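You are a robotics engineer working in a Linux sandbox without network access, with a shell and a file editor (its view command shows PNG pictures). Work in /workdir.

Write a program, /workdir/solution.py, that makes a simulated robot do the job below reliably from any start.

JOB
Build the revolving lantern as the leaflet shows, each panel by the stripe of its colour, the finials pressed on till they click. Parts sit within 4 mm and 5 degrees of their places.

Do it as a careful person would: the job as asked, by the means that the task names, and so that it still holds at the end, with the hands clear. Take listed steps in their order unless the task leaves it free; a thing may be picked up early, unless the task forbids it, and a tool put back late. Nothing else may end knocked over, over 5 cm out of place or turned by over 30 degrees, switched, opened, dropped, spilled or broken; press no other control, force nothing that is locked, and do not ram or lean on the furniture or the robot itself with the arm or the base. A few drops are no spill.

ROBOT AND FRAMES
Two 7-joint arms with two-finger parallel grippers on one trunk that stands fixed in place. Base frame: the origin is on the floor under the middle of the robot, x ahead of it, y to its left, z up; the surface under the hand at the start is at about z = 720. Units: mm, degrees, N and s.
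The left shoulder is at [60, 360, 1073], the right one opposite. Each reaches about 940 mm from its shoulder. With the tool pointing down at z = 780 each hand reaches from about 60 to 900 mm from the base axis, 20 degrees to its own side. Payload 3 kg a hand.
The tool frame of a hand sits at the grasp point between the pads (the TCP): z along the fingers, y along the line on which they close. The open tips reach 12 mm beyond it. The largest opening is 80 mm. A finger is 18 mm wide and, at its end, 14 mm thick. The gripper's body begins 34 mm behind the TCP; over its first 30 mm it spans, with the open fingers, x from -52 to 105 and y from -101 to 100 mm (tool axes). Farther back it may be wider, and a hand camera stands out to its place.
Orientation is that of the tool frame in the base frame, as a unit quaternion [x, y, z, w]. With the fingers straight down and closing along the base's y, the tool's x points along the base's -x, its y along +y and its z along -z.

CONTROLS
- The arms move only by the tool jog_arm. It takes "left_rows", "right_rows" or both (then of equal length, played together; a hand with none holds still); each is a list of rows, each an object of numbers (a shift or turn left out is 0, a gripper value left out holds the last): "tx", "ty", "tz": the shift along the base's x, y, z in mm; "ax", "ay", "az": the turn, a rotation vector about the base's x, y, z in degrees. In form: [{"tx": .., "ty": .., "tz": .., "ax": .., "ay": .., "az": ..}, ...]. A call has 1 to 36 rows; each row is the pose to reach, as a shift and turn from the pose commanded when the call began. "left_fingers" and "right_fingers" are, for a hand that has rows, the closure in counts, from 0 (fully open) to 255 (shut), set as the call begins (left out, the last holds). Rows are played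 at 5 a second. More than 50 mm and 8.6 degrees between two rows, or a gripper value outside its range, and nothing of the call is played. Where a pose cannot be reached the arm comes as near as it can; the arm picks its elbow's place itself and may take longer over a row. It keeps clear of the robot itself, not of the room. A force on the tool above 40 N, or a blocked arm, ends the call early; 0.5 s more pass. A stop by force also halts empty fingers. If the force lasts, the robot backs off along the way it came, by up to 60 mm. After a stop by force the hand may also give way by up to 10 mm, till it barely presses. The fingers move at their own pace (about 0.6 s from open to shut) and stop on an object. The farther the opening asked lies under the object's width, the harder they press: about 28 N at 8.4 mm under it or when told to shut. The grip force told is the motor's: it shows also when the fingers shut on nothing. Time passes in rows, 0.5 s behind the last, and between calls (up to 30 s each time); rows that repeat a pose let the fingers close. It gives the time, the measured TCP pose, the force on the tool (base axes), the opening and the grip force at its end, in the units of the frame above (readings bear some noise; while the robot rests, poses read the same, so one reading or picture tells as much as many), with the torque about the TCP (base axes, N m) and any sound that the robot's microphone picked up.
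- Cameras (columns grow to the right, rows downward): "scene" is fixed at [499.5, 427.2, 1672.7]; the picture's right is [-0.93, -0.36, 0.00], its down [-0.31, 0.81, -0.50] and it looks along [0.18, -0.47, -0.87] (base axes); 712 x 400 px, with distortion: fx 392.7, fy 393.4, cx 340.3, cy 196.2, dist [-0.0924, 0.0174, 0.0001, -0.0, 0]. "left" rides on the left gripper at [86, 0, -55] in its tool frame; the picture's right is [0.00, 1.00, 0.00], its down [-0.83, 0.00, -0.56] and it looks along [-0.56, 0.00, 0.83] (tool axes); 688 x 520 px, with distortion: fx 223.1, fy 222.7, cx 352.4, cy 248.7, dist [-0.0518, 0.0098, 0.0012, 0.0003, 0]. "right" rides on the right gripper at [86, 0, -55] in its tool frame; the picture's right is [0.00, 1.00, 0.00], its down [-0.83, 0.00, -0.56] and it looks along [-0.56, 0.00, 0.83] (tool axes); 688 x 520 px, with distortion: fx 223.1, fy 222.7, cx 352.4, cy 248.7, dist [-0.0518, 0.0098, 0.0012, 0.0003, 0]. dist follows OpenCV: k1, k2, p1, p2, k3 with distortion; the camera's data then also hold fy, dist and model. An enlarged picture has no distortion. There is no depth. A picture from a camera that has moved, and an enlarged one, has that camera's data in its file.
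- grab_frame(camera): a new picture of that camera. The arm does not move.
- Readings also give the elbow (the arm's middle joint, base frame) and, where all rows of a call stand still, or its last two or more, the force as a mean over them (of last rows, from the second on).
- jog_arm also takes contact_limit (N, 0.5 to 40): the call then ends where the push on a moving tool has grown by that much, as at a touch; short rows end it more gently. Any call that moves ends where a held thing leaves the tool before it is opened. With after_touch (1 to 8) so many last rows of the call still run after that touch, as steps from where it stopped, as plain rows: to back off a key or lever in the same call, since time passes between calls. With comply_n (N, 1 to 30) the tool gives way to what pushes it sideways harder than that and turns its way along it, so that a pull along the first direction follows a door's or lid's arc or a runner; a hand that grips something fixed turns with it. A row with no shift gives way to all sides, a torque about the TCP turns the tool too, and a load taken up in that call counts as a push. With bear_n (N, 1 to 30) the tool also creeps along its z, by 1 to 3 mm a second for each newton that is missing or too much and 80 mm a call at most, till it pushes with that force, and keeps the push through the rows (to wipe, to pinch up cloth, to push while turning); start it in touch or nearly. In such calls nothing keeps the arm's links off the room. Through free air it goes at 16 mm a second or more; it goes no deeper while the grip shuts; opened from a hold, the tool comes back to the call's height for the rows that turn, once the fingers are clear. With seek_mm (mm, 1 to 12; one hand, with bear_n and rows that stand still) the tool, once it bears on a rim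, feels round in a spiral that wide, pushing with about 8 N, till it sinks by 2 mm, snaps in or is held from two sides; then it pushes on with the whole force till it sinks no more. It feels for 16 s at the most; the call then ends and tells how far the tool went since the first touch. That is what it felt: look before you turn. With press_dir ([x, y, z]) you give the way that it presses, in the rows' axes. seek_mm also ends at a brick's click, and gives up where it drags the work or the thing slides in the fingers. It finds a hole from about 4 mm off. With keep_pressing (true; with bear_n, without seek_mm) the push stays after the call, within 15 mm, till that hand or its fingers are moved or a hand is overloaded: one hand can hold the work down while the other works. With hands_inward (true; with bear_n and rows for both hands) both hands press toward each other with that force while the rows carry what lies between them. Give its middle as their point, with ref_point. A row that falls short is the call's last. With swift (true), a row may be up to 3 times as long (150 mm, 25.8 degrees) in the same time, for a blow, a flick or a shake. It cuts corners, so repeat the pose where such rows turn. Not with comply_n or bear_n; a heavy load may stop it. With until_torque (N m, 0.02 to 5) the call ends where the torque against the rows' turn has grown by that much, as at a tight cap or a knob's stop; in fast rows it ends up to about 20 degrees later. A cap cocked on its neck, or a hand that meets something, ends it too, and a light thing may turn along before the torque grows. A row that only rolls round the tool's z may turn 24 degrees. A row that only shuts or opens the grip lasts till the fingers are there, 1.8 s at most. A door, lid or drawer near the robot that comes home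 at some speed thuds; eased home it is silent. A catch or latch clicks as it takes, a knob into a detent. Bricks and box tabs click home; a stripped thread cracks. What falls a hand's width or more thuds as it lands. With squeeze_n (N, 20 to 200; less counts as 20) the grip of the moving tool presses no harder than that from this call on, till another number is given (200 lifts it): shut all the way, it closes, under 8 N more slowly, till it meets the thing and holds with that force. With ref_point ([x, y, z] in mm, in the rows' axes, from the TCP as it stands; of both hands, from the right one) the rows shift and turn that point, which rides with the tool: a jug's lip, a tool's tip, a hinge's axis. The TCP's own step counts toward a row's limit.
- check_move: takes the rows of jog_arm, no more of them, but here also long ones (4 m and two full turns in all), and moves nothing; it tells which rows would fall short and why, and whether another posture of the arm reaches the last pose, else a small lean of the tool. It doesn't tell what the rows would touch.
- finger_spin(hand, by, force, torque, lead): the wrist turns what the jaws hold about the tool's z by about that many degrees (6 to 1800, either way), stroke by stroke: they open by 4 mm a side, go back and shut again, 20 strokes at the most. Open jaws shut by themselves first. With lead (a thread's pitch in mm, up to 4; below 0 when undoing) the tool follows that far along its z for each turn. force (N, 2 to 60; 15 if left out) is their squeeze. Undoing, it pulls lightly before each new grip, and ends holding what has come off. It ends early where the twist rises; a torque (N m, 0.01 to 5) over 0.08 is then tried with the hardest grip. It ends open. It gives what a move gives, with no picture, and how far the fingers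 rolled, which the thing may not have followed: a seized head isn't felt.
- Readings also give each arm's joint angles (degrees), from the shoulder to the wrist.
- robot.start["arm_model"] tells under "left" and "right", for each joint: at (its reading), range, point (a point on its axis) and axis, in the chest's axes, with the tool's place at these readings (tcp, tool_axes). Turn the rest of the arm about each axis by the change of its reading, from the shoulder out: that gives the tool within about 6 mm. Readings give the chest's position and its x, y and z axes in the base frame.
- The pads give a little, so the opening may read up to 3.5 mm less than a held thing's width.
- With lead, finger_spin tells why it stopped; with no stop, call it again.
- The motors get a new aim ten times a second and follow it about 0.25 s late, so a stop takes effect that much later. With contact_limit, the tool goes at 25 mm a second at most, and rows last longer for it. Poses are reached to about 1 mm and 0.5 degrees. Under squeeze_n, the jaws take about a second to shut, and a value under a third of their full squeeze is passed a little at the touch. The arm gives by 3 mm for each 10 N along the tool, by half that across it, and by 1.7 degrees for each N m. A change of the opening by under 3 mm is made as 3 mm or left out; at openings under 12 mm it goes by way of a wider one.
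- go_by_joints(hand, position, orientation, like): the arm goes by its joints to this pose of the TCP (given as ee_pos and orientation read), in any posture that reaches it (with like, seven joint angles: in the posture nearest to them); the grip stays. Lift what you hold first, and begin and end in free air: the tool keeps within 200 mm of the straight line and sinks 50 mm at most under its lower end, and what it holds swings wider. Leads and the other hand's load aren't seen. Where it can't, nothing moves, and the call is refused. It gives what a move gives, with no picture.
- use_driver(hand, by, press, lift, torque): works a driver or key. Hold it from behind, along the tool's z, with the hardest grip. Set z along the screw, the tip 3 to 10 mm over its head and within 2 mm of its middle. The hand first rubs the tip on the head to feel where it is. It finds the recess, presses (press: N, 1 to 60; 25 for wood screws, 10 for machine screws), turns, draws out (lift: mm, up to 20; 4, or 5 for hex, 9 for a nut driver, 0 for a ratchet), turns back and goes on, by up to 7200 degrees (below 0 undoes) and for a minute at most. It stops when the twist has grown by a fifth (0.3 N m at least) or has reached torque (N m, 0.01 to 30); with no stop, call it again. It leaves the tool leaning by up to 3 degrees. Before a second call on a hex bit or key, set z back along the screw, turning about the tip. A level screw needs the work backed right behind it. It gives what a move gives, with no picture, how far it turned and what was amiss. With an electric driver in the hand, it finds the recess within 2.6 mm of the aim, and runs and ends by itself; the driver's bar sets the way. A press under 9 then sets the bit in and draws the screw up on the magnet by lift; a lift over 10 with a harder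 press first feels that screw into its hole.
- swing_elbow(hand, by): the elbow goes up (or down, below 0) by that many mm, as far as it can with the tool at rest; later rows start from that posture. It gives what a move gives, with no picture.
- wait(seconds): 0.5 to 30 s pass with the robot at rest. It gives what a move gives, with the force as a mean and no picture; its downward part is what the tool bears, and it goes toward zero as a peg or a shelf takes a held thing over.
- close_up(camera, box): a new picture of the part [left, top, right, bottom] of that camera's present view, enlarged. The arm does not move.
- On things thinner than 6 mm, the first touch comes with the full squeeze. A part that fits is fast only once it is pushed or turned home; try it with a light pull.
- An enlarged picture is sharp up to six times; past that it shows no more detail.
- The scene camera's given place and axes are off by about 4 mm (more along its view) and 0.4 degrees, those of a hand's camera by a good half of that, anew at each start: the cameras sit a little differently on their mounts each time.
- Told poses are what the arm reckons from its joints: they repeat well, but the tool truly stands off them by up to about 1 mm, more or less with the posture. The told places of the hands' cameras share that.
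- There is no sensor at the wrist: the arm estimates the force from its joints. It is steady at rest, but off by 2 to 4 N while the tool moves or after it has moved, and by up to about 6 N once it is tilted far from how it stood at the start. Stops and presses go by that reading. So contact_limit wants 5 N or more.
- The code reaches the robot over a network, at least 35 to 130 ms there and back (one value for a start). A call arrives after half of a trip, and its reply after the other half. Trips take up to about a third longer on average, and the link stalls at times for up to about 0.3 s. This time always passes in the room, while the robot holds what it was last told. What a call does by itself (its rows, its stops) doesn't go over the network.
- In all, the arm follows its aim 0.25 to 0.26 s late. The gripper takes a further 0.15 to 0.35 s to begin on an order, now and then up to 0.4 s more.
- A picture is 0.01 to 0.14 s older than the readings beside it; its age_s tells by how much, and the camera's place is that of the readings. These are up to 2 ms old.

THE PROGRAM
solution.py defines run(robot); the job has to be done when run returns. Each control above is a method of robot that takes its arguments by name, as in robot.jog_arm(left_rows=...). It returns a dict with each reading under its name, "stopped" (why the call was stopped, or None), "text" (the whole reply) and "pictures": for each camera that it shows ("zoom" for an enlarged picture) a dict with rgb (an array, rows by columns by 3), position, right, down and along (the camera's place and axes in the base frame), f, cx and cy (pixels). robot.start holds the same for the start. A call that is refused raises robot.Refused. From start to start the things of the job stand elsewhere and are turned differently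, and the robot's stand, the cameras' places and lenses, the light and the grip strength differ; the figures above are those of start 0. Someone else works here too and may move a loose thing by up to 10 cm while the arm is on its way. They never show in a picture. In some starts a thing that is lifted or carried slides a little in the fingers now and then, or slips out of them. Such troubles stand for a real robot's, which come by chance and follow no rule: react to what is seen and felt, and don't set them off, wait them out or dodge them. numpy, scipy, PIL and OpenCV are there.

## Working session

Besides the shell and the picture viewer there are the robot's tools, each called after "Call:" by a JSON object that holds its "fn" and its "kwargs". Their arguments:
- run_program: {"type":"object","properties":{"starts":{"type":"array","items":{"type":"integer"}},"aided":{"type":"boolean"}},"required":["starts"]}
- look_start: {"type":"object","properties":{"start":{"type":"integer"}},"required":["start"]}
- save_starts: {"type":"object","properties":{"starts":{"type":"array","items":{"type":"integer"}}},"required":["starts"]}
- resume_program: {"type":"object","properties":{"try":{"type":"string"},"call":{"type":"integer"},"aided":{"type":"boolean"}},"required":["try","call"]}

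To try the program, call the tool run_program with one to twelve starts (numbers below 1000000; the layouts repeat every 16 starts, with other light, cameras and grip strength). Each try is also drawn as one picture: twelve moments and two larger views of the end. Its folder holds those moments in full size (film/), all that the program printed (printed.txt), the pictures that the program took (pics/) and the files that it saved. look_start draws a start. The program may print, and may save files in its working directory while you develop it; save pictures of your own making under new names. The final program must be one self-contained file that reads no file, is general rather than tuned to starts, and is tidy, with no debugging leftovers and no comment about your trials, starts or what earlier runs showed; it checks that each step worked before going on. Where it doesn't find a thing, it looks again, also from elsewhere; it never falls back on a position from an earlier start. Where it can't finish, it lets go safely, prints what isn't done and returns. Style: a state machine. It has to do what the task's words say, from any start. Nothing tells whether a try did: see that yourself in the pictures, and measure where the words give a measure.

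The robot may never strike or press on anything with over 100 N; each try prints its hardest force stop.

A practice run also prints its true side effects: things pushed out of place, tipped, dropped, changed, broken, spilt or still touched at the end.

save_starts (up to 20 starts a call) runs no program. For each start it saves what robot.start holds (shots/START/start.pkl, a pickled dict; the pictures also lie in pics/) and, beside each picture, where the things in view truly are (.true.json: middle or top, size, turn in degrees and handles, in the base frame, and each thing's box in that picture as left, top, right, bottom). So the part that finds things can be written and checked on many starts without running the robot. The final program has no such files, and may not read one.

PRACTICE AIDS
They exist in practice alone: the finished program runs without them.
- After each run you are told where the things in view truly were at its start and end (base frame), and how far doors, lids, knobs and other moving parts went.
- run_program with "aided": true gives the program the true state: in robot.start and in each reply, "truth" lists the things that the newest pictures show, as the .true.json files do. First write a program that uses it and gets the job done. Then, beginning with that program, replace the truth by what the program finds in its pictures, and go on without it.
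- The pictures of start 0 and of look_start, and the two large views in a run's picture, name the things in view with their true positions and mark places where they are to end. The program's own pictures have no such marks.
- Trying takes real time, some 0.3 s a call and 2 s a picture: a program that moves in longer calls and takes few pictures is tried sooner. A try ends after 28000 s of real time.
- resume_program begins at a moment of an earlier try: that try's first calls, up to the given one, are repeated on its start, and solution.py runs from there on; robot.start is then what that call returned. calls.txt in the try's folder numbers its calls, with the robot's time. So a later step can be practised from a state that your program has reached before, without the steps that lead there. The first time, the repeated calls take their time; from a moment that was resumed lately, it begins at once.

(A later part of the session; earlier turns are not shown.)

View /workdir/runs/002_start0/film.png

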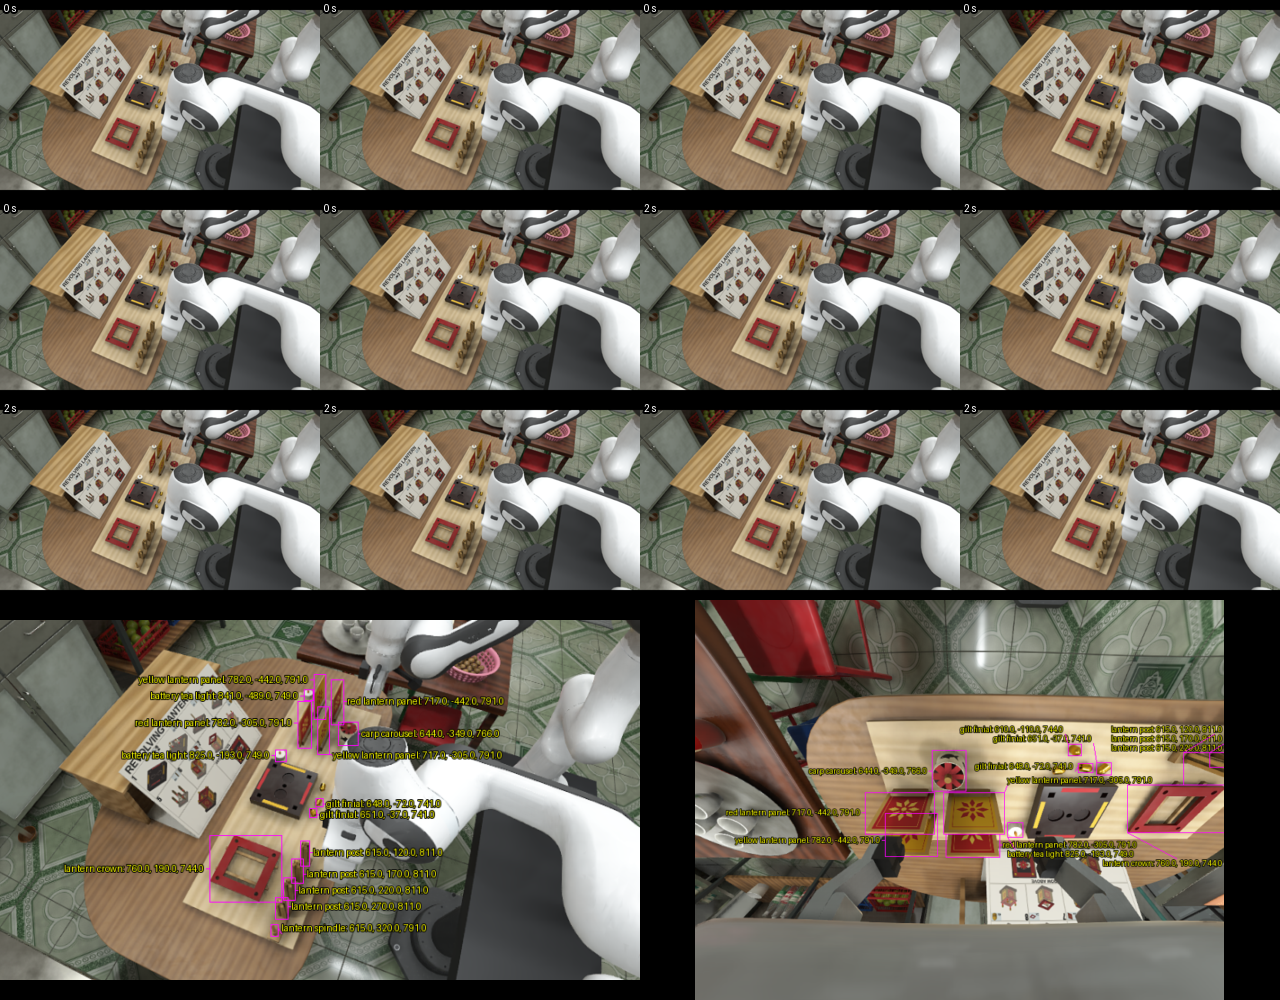

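View /workdir/runs/002_start0/pics/001_zoom.png

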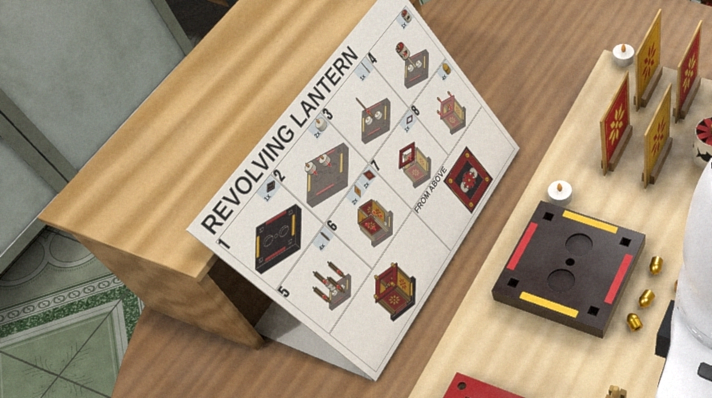

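View /workdir/runs/002_start0/pics/005_zoom.png

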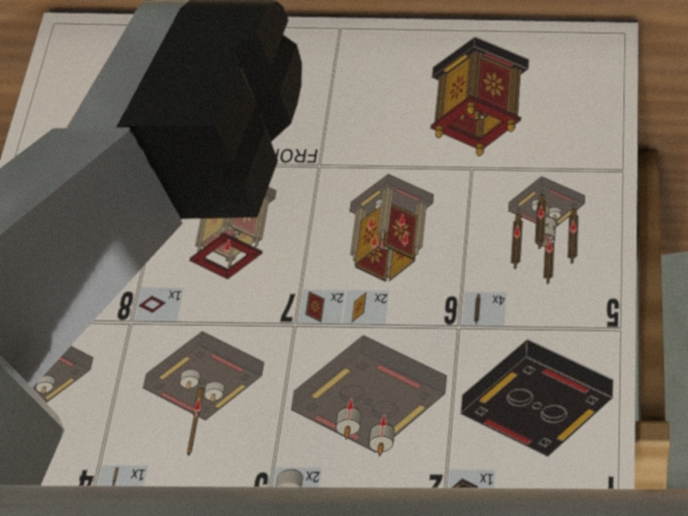

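View /workdir/runs/002_start0/pics/007_zoom.png

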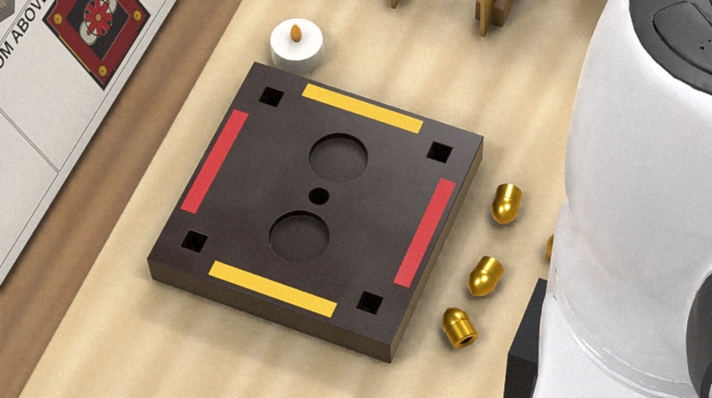

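View /workdir/runs/002_start0/pics/008_zoom.png

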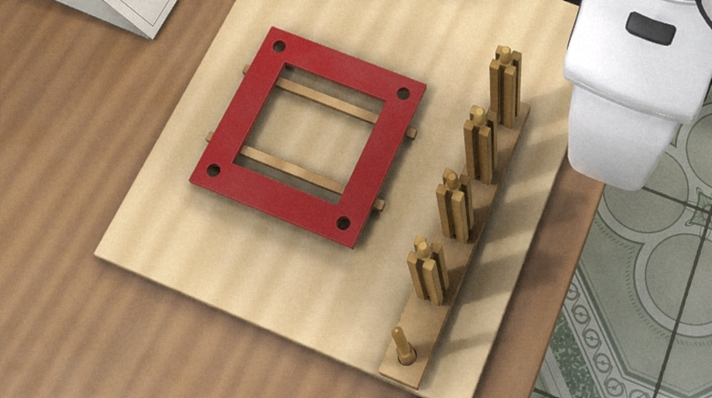

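View /workdir/runs/002_start0/pics/009_zoom.png

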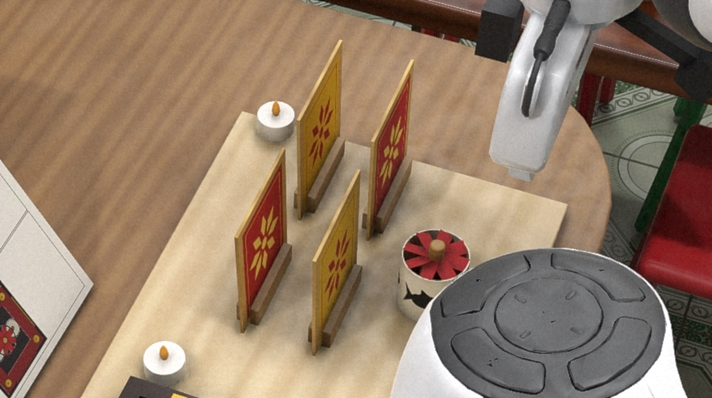

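```bash
cd /workdir; cat > ls_truth.py <<'E'
import json,glob,pickle
for s in range(16):
    T={}
    for f in glob.glob(f'shots/{s}/pics/*.true.json'):
        for t in json.load(open(f))['things']:
            T[(t['name'],tuple(t['centre']))]=t
    st=pickle.load(open(f'shots/{s}/start.pkl','rb'))
    print('==',s,st['left_ee_pos'],st['right_ee_pos'],st['pictures']['scene']['position'],st['chest position'])
    for k in sorted(T):
        t=T[k]; print('  ',t['name'],t['centre'],t['size'],t['yaw'],t['tilt'],t['foot_top_z'], {a:b for a,b in t.items() if a not in('name','centre','size','yaw','tilt','foot_top_z','box')} or '')
E
python3 ls_truth.py | head -170; ls shots/0/pics; python3 - <<'E'
from PIL import Image
import pickle
for k in range(2):
    W=Image.new('RGB',(712*2,400*4))
    for i in range(8):
        s=k*8+i
        st=pickle.load(open(f'/workdir/shots/{s}/start.pkl','rb'))
        W.paste(Image.fromarray(st['pictures']['scene']['rgb']),((i%2)*712,(i//2)*400))
    W.save(f'/workdir/m{k}.png')
E
```

```text
== 0 [512.1, 151.9, 1063.1] [579.2, -315.6, 995.1] [ 499.5  427.2 1672.7] [-0.1, -0.0, 1073.1]
   battery tea light [825.0, -193.0, 749.0] [35.0, 35.0, 34.0] 1.0 0 [732.0, 766.0] 
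   battery tea light [841.0, -489.0, 749.0] [35.0, 35.0, 34.0] 145.0 0 [732.0, 766.0] 
   carp carousel [644.0, -349.0, 766.0] [57.0, 57.0, 68.0] -46.0 0 [732.0, 800.0] 
   gilt finial [610.0, -110.0, 744.0] [18.0, 18.0, 25.0] -90.0 0 [732.0, 757.0] 
   gilt finial [648.0, -72.0, 741.0] [18.0, 18.0, 25.0] 176.0 87 [728.0, 753.0] 
   gilt finial [651.0, -37.0, 741.0] [18.0, 18.0, 25.0] -137.0 87 [728.0, 753.0] 
   lantern crown [760.0, 190.0, 744.0] [146.0, 146.0, 8.0] -90.0 0 [740.0, 748.0] 
   lantern post [615.0, 120.0, 811.0] [19.0, 19.0, 158.0] -90.0 0 [732.0, 890.0] 
   lantern post [615.0, 170.0, 811.0] [19.0, 19.0, 158.0] -90.0 0 [732.0, 890.0] 
   lantern post [615.0, 220.0, 811.0] [19.0, 19.0, 158.0] -90.0 0 [732.0, 890.0] 
   lantern post [615.0, 270.0, 811.0] [19.0, 19.0, 158.0] -90.0 0 [732.0, 890.0] 
   lantern spindle [615.0, 320.0, 791.0] [12.0, 12.0, 118.0] -90.0 0 [732.0, 850.0] 
   red lantern panel [717.0, -442.0, 791.0] [104.0, 3.0, 118.0] -90.0 2 [732.0, 850.0] 
   red lantern panel [782.0, -305.0, 791.0] [104.0, 3.0, 118.0] -90.0 2 [732.0, 850.0] 
   yellow lantern panel [717.0, -305.0, 791.0] [104.0, 3.0, 118.0] -90.0 2 [732.0, 850.0] 
   yellow lantern panel [782.0, -442.0, 791.0] [104.0, 3.0, 118.0] -90.0 2 [732.0, 850.0] 
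== 1 [661.8, 225.0, 987.7] [587.3, -363.6, 1013.1] [ 495.2 -123.2 1831.7] [0.1, 0.1, 1073.1]
   battery tea light [595.0, -443.0, 743.0] [35.0, 35.0, 34.0] 162.0 30 [717.0, 769.0] 
   battery tea light [814.0, -265.0, 749.0] [35.0, 35.0, 34.0] 46.0 0 [732.0, 766.0] 
   carp carousel [614.0, -295.0, 766.0] [57.0, 57.0, 68.0] -5.0 0 [732.0, 800.0] 
   gilt finial [660.0, -160.0, 744.0] [18.0, 18.0, 25.0] -90.0 0 [732.0, 757.0] 
   gilt finial [660.0, -40.0, 744.0] [18.0, 18.0, 25.0] -90.0 0 [732.0, 757.0] 
   gilt finial [665.0, -117.0, 741.0] [18.0, 18.0, 25.0] 85.0 87 [728.0, 753.0] 
   lantern crown [810.0, 140.0, 744.0] [146.0, 146.0, 8.0] -90.0 0 [740.0, 748.0] 
   lantern post [665.0, 70.0, 811.0] [19.0, 19.0, 158.0] -90.0 0 [732.0, 890.0] 
   lantern post [665.0, 120.0, 811.0] [19.0, 19.0, 158.0] -90.0 0 [732.0, 890.0] 
   lantern post [665.0, 170.0, 811.0] [19.0, 19.0, 158.0] -90.0 0 [732.0, 890.0] 
   lantern post [665.0, 220.0, 811.0] [19.0, 19.0, 158.0] -90.0 0 [732.0, 890.0] 
   lantern spindle [665.0, 270.0, 791.0] [12.0, 12.0, 118.0] -90.0 0 [732.0, 850.0] 
   red lantern panel [767.0, -492.0, 791.0] [104.0, 3.0, 118.0] -90.0 2 [732.0, 850.0] 
   red lantern panel [832.0, -355.0, 791.0] [104.0, 3.0, 118.0] -90.0 2 [732.0, 850.0] 
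   yellow lantern panel [767.0, -355.0, 791.0] [104.0, 3.0, 118.0] -90.0 2 [732.0, 850.0] 
   yellow lantern panel [832.0, -492.0, 791.0] [104.0, 3.0, 118.0] -90.0 2 [732.0, 850.0] 
== 2 [628.4, 261.0, 1051.4] [522.0, -189.2, 981.2] [ 584.4  803.7 1433.4] [0.1, 0.0, 1073.0]
   battery tea light [594.0, -292.0, 749.0] [35.0, 35.0, 34.0] -70.0 0 [732.0, 766.0] 
   battery tea light [611.0, -416.0, 743.0] [35.0, 35.0, 34.0] 86.0 27 [719.0, 766.0] 
   carp carousel [635.0, -128.0, 766.0] [57.0, 57.0, 68.0] -1.0 0 [732.0, 800.0] 
   gilt finial [610.0, 50.0, 744.0] [18.0, 18.0, 25.0] -90.0 0 [732.0, 757.0] 
   gilt finial [637.0, 85.0, 741.0] [18.0, 18.0, 25.0] 134.0 87 [728.0, 753.0] 
   gilt finial [653.0, 18.0, 741.0] [18.0, 18.0, 25.0] 160.0 87 [728.0, 753.0] 
   lantern crown [760.0, 290.0, 744.0] [146.0, 146.0, 8.0] -90.0 0 [740.0, 748.0] 
   lantern post [615.0, 220.0, 811.0] [19.0, 19.0, 158.0] -90.0 0 [732.0, 890.0] 
   lantern post [615.0, 270.0, 811.0] [19.0, 19.0, 158.0] -90.0 0 [732.0, 890.0] 
   lantern post [615.0, 320.0, 811.0] [19.0, 19.0, 158.0] -90.0 0 [732.0, 890.0] 
   lantern post [615.0, 370.0, 811.0] [19.0, 19.0, 158.0] -90.0 0 [732.0, 890.0] 
   lantern spindle [615.0, 420.0, 791.0] [12.0, 12.0, 118.0] -90.0 0 [732.0, 850.0] 
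   red lantern panel [717.0, -342.0, 791.0] [104.0, 3.0, 118.0] -90.0 2 [732.0, 850.0] 
   red lantern panel [782.0, -205.0, 791.0] [104.0, 3.0, 118.0] -90.0 2 [732.0, 850.0] 
   yellow lantern panel [717.0, -205.0, 791.0] [104.0, 3.0, 118.0] -90.0 2 [732.0, 850.0] 
   yellow lantern panel [782.0, -342.0, 791.0] [104.0, 3.0, 118.0] -90.0 2 [732.0, 850.0] 
== 3 [498.2, 188.3, 1025.7] [550.0, -276.0, 1055.8] [ 481.9  636.  1985.8] [0.1, -0.0, 1073.0]
   battery tea light [886.0, -260.0, 749.0] [35.0, 35.0, 34.0] 8.0 0 [732.0, 766.0] 
   battery tea light [915.0, -482.0, 749.0] [35.0, 35.0, 34.0] -155.0 0 [732.0, 766.0] 
   carp carousel [635.0, -457.0, 766.0] [57.0, 57.0, 68.0] -55.0 0 [732.0, 800.0] 
   gilt finial [681.0, -120.0, 741.0] [18.0, 18.0, 25.0] -166.0 87 [728.0, 753.0] 
   gilt finial [690.0, -31.0, 741.0] [18.0, 18.0, 25.0] -167.0 87 [728.0, 753.0] 
   gilt finial [696.0, 24.0, 741.0] [18.0, 18.0, 25.0] 133.0 87 [728.0, 753.0] 
   lantern crown [810.0, 190.0, 744.0] [146.0, 146.0, 8.0] -90.0 0 [740.0, 748.0] 
   lantern post [665.0, 120.0, 811.0] [19.0, 19.0, 158.0] -90.0 0 [732.0, 890.0] 
   lantern post [665.0, 170.0, 811.0] [19.0, 19.0, 158.0] -90.0 0 [732.0, 890.0] 
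   lantern post [665.0, 220.0, 811.0] [19.0, 19.0, 158.0] -90.0 0 [732.0, 890.0] 
   lantern post [665.0, 270.0, 811.0] [19.0, 19.0, 158.0] -90.0 0 [732.0, 890.0] 
   lantern spindle [665.0, 320.0, 791.0] [12.0, 12.0, 118.0] -90.0 0 [732.0, 850.0] 
   red lantern panel [767.0, -442.0, 791.0] [104.0, 3.0, 118.0] -90.0 2 [732.0, 850.0] 
   red lantern panel [832.0, -305.0, 791.0] [104.0, 3.0, 118.0] -90.0 2 [732.0, 850.0] 
   yellow lantern panel [767.0, -305.0, 791.0] [104.0, 3.0, 118.0] -90.0 2 [732.0, 850.0] 
   yellow lantern panel [832.0, -442.0, 791.0] [104.0, 3.0, 118.0] -90.0 2 [732.0, 850.0] 
== 4 [479.2, 75.6, 1046.0] [501.4, -318.3, 1038.6] [  187.8 -1170.7  1633. ] [-0.1, -0.2, 1072.9]
   battery tea light [696.0, -626.0, 737.0] [35.0, 35.0, 34.0] 173.0 0 [720.0, 754.0] 
   battery tea light [832.0, -421.0, 749.0] [35.0, 35.0, 34.0] 36.0 0 [732.0, 766.0] 
   carp carousel [627.0, -342.0, 766.0] [57.0, 57.0, 68.0] -83.0 0 [732.0, 800.0] 
   gilt finial [610.0, -150.0, 744.0] [18.0, 18.0, 25.0] -90.0 0 [732.0, 757.0] 
   gilt finial [610.0, -90.0, 744.0] [18.0, 18.0, 25.0] -90.0 0 [732.0, 757.0] 
   gilt finial [640.0, -192.0, 741.0] [18.0, 18.0, 25.0] 117.0 87 [728.0, 753.0] 
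   lantern crown [760.0, 90.0, 744.0] [146.0, 146.0, 8.0] -90.0 0 [740.0, 748.0] 
   lantern post [615.0, 20.0, 811.0] [19.0, 19.0, 158.0] -90.0 0 [732.0, 890.0] 
   lantern post [615.0, 70.0, 811.0] [19.0, 19.0, 158.0] -90.0 0 [732.0, 890.0] 
   lantern post [615.0, 120.0, 811.0] [19.0, 19.0, 158.0] -90.0 0 [732.0, 890.0] 
   lantern post [615.0, 170.0, 811.0] [19.0, 19.0, 158.0] -90.0 0 [732.0, 890.0] 
   lantern spindle [615.0, 220.0, 791.0] [12.0, 12.0, 118.0] -90.0 0 [732.0, 850.0] 
   red lantern panel [717.0, -542.0, 791.0] [104.0, 3.0, 118.0] -90.0 2 [732.0, 850.0] 
   red lantern panel [782.0, -405.0, 791.0] [104.0, 3.0, 118.0] -90.0 2 [732.0, 850.0] 
   yellow lantern panel [717.0, -405.0, 791.0] [104.0, 3.0, 118.0] -90.0 2 [732.0, 850.0] 
   yellow lantern panel [782.0, -542.0, 791.0] [104.0, 3.0, 118.0] -90.0 2 [732.0, 850.0] 
== 5 [588.5, 120.2, 999.3] [310.9, -696.4, 1040.8] [  318.3 -1052.1  1458.8] [-0.0, 0.2, 1073.0]
   battery tea light [588.0, -459.0, 737.0] [35.0, 35.0, 34.0] 42.0 0 [720.0, 754.0] 
   battery tea light [899.0, -432.0, 749.0] [35.0, 35.0, 34.0] 109.0 0 [732.0, 766.0] 
   carp carousel [700.0, -565.0, 766.0] [57.0, 57.0, 68.0] 77.0 0 [732.0, 800.0] 
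   gilt finial [673.0, -137.0, 741.0] [18.0, 18.0, 25.0] -117.0 87 [728.0, 753.0] 
   gilt finial [686.0, -196.0, 741.0] [18.0, 18.0, 25.0] -146.0 87 [728.0, 753.0] 
   gilt finial [699.0, -226.0, 741.0] [18.0, 18.0, 25.0] 102.0 87 [728.0, 753.0] 
   lantern crown [810.0, 90.0, 744.0] [146.0, 146.0, 8.0] -90.0 0 [740.0, 748.0] 
   lantern post [665.0, 20.0, 811.0] [19.0, 19.0, 158.0] -90.0 0 [732.0, 890.0] 
   lantern post [665.0, 70.0, 811.0] [19.0, 19.0, 158.0] -90.0 0 [732.0, 890.0] 
   lantern post [665.0, 120.0, 811.0] [19.0, 19.0, 158.0] -90.0 0 [732.0, 890.0] 
   lantern post [665.0, 170.0, 811.0] [19.0, 19.0, 158.0] -90.0 0 [732.0, 890.0] 
   lantern spindle [665.0, 220.0, 791.0] [12.0, 12.0, 118.0] -90.0 0 [732.0, 850.0] 
   red lantern panel [767.0, -542.0, 791.0] [104.0, 3.0, 118.0] -90.0 2 [732.0, 850.0] 
   red lantern panel [832.0, -405.0, 791.0] [104.0, 3.0, 118.0] -90.0 2 [732.0, 850.0] 
   yellow lantern panel [767.0, -405.0, 791.0] [104.0, 3.0, 118.0] -90.0 2 [732.0, 850.0] 
   yellow lantern panel [832.0, -542.0, 791.0] [104.0, 3.0, 118.0] -90.0 2 [732.0, 850.0] 
== 6 [572.2, 157.1, 1059.0] [344.0, -669.3, 1023.0] [ 386.4 -889.4 1628.1] [0.0, 0.1, 1073.1]
   battery tea light [596.0, -171.0, 743.0] [35.0, 35.0, 34.0] 168.0 33 [718.0, 768.0] 
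   battery tea light [649.0, -518.0, 749.0] [35.0, 35.0, 34.0] 78.0 0 [732.0, 766.0] 
   carp carousel [898.0, -436.0, 766.0] [57.0, 57.0, 68.0] -44.0 0 [732.0, 800.0] 
   gilt finial [660.0, -160.0, 744.0] [18.0, 18.0, 25.0] -90.0 0 [732.0, 757.0] 
   gilt finial [660.0, -40.0, 744.0] [18.0, 18.0, 25.0] -90.0 0 [732.0, 757.0] 
   gilt finial [705.0, -124.0, 741.0] [18.0, 18.0, 25.0] 121.0 87 [728.0, 753.0] 
   lantern crown [810.0, 140.0, 744.0] [146.0, 146.0, 8.0] -90.0 0 [740.0, 748.0] 
   lantern post [665.0, 70.0, 811.0] [19.0, 19.0, 158.0] -90.0 0 [732.0, 890.0] 
   lantern post [665.0, 120.0, 811.0] [19.0, 19.0, 158.0] -90.0 0 [732.0, 890.0] 
   lantern post [665.0, 170.0, 811.0] [19.0, 19.0, 158.0] -90.0 0 [732.0, 890.0] 
   lantern post [665.0, 220.0, 811.0] [19.0, 19.0, 158.0] -90.0 0 [732.0, 890.0] 
   lantern spindle [665.0, 270.0, 791.0] [12.0, 12.0, 118.0] -90.0 0 [732.0, 850.0] 
   red lantern panel [767.0, -492.0, 791.0] [104.0, 3.0, 118.0] -90.0 2 [732.0, 850.0] 
   red lantern panel [832.0, -355.0, 791.0] [104.0, 3.0, 118.0] -90.0 2 [732.0, 850.0] 
   yellow lantern panel [767.0, -355.0, 791.0] [104.0, 3.0, 118.0] -90.0 2 [732.0, 850.0] 
   yellow lantern panel [832.0, -492.0, 791.0] [104.0, 3.0, 118.0] -90.0 2 [732.0, 850.0] 
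== 7 [515.8, 188.3, 1047.5] [350.7, -663.0, 1066.2] [ 253.9 -987.2 1969.2] [0.1, 0.1, 1072.9]
   battery tea light [571.0, 66.0, 749.0] [35.0, 35.0, 34.0] -75.0 0 [732.0, 766.0] 
   battery tea light [835.0, -358.0, 749.0] [35.0, 35.0, 34.0] 132.0 0 [732.0, 766.0] 
   carp carousel [566.0, -509.0, 761.0] [57.0, 57.0, 68.0] -76.0 16 [716.0, 805.0] 
   gilt finial [610.0, -110.0, 744.0] [18.0, 18.0, 25.0] -90.0 0 [732.0, 757.0] 
   gilt finial [635.0, -54.0, 741.0] [18.0, 18.0, 25.0] 59.0 87 [728.0, 753.0] 
   gilt finial [639.0, 13.0, 741.0] [18.0, 18.0, 25.0] 105.0 87 [728.0, 753.0] 
   lantern crown [760.0, 190.0, 744.0] [146.0, 146.0, 8.0] -90.0 0 [740.0, 748.0] 
   lantern post [615.0, 120.0, 811.0] [19.0, 19.0, 158.0] -90.0 0 [732.0, 890.0] 
   lantern post [615.0, 170.0, 811.0] [19.0, 19.0, 158.0] -90.0 0 [732.0, 890.0] 
   lantern post [615.0, 220.0, 811.0] [19.0, 19.0, 158.0] -90.0 0 [732.0, 890.0] 
   lantern post [615.0, 270.0, 811.0] [19.0, 19.0, 158.0] -90.0 0 [732.0, 890.0] 
   lantern spindle [615.0, 320.0, 791.0] [12.0, 12.0, 118.0] -90.0 0 [732.0, 850.0] 
   red lantern panel [717.0, -442.0, 791.0] [104.0, 3.0, 118.0] -90.0 2 [732.0, 850.0] 
   red lantern panel [782.0, -305.0, 791.0] [104.0, 3.0, 118.0] -90.0 2 [732.0, 850.0] 
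   yellow lantern panel [717.0, -305.0, 791.0] [104.0, 3.0, 118.0] -90.0 2 [732.0, 850.0] 
   yellow lantern panel [782.0, -442.0, 791.0] [104.0, 3.0, 118.0] -90.0 2 [732.0, 850.0] 
== 8 [528.3, 213.5, 1023.8] [625.9, -283.4, 1082.6] [ 692.8  775.  1394.3] [-0.0, 0.1, 1073.1]
   battery tea light [592.0, -330.0, 737.0] [35.0, 35.0, 34.0] -40.0 0 [720.0, 754.0] 
   battery tea light [893.0, -170.0, 749.0] [35.0, 35.0, 34.0] 147.0 0 [732.0, 766.0] 
   carp carousel [692.0, -198.0, 766.0] [57.0, 57.0, 68.0] 61.0 0 [732.0, 800.0] 
   gilt finial [660.0, -60.0, 744.0] [18.0, 18.0, 25.0] -90.0 0 [732.0, 757.0] 
   gilt finial [660.0, -18.0, 741.0] [18.0, 18.0, 25.0] 165.0 87 [728.0, 753.0] 
   gilt finial [687.0, 43.0, 741.0] [18.0, 18.0, 25.0] 126.0 87 [728.0, 753.0] 
   lantern crown [810.0, 240.0, 744.0] [146.0, 146.0, 8.0] -90.0 0 [740.0, 748.0] 
   lantern post [665.0, 170.0, 811.0] [19.0, 19.0, 158.0] -90.0 0 [732.0, 890.0] 
   lantern post [665.0, 220.0, 811.0] [19.0, 19.0, 158.0] -90.0 0 [732.0, 890.0] 
   lantern post [665.0, 270.0, 811.0] [19.0, 19.0, 158.0] -90.0 0 [732.0, 890.0] 
   lantern post [665.0, 320.0, 811.0] [19.0, 19.0, 158.0] -90.0 0 [732.0, 890.0] 
   lantern spindle [665.0, 370.0, 791.0] [12.0, 12.0, 118.0] -90.0 0 [732.0, 850.0] 
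   red lantern panel [767.0, -392.0, 791.0] [104.0, 3.0, 118.0] -90.0 2 [732.0, 850.0] 
   red lantern panel [832.0, -255.0, 791.0] [104.0, 3.0, 118.0] -90.0 2 [732.0, 850.0] 
   yellow lantern panel [767.0, -255.0, 791.0] [104.0, 3.0, 118.0] -90.0 2 [732.0, 850.0] 
   yellow lantern panel [832.0, -392.0, 791.0] [104.0, 3.0, 118.0] -90.0 2 [732.0, 850.0] 
== 9 [520.2, 117.4, 1086.7] [334.8, -677.3, 997.1] [ 435.9 -911.7 1630.1] [-0.1, -0.1, 1073.1]
   battery tea light [588.0, -349.0, 737.0] [35.0, 35.0, 34.0] 75.0 0 [720.0, 754.0] 
   battery tea light [898.0, -261.0, 749.0] [35.0, 35.0, 34.0] 175.0 0 [732.0, 766.0] 
   carp carousel [905.0, -477.0, 766.0] [57.0, 57.0, 68.0] 30.0 0 [732.0, 800.0] 
   gilt finial [660.0, -100.0, 744.0] [18.0, 18.0, 25.0] -90.0 0 [732.0, 757.0] 
   gilt finial [660.0, -40.0, 744.0] [18.0, 18.0, 25.0] -90.0 0 [732.0, 757.0] 
   gilt finial [701.0, -129.0, 741.0] [18.0, 18.0, 25.0] 115.0 87 [728.0, 753.0] 
   lantern crown [810.0, 140.0, 744.0] [146.0, 146.0, 8.0] -90.0 0 [740.0, 748.0] 
   lantern post [665.0, 70.0, 811.0] [19.0, 19.0, 158.0] -90.0 0 [732.0, 890.0] 
   lantern post [665.0, 120.0, 811.0] [19.0, 19.0, 158.0] -90.0 0 [732.0, 890.0] 
   lantern post [665.0, 170.0, 811.0] [19.0, 19.0, 158.0] -90.0 0 [732.0, 890.0] 
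   lantern post [665.0, 220.0, 811.0] [19.0, 19.0, 158.0] -90.0 0 [732.0, 890.0] 
   lantern spindle [665.0, 270.0, 791.0] [12.0, 12.0, 118.0] -90.0 0 [732.0, 850.0] 
   red lantern panel [767.0, -492.0, 791.0] [104.0, 3.0, 118.0] -90.0 2 [732.0, 850.0] 
   red lantern panel [832.0, -355.0, 791.0] [104.0, 3.0, 118.0] -90.0 2 [732.0, 850.0] 
   yellow lantern panel [767.0, -355.0, 791.0] [104.0, 3.0, 118.0] -90.0 2 [732.0, 850.0] 
   yellow lantern panel [832.0, -492.0, 791.0] [104.0, 3.0, 118.0] -90.0 2 [732.0, 850.0] 
000_left.json
000_left.png
000_left.true.json
000_right.json
000_right.png
000_right.true.json
000_scene.json
000_scene.png
000_scene.true.json
```

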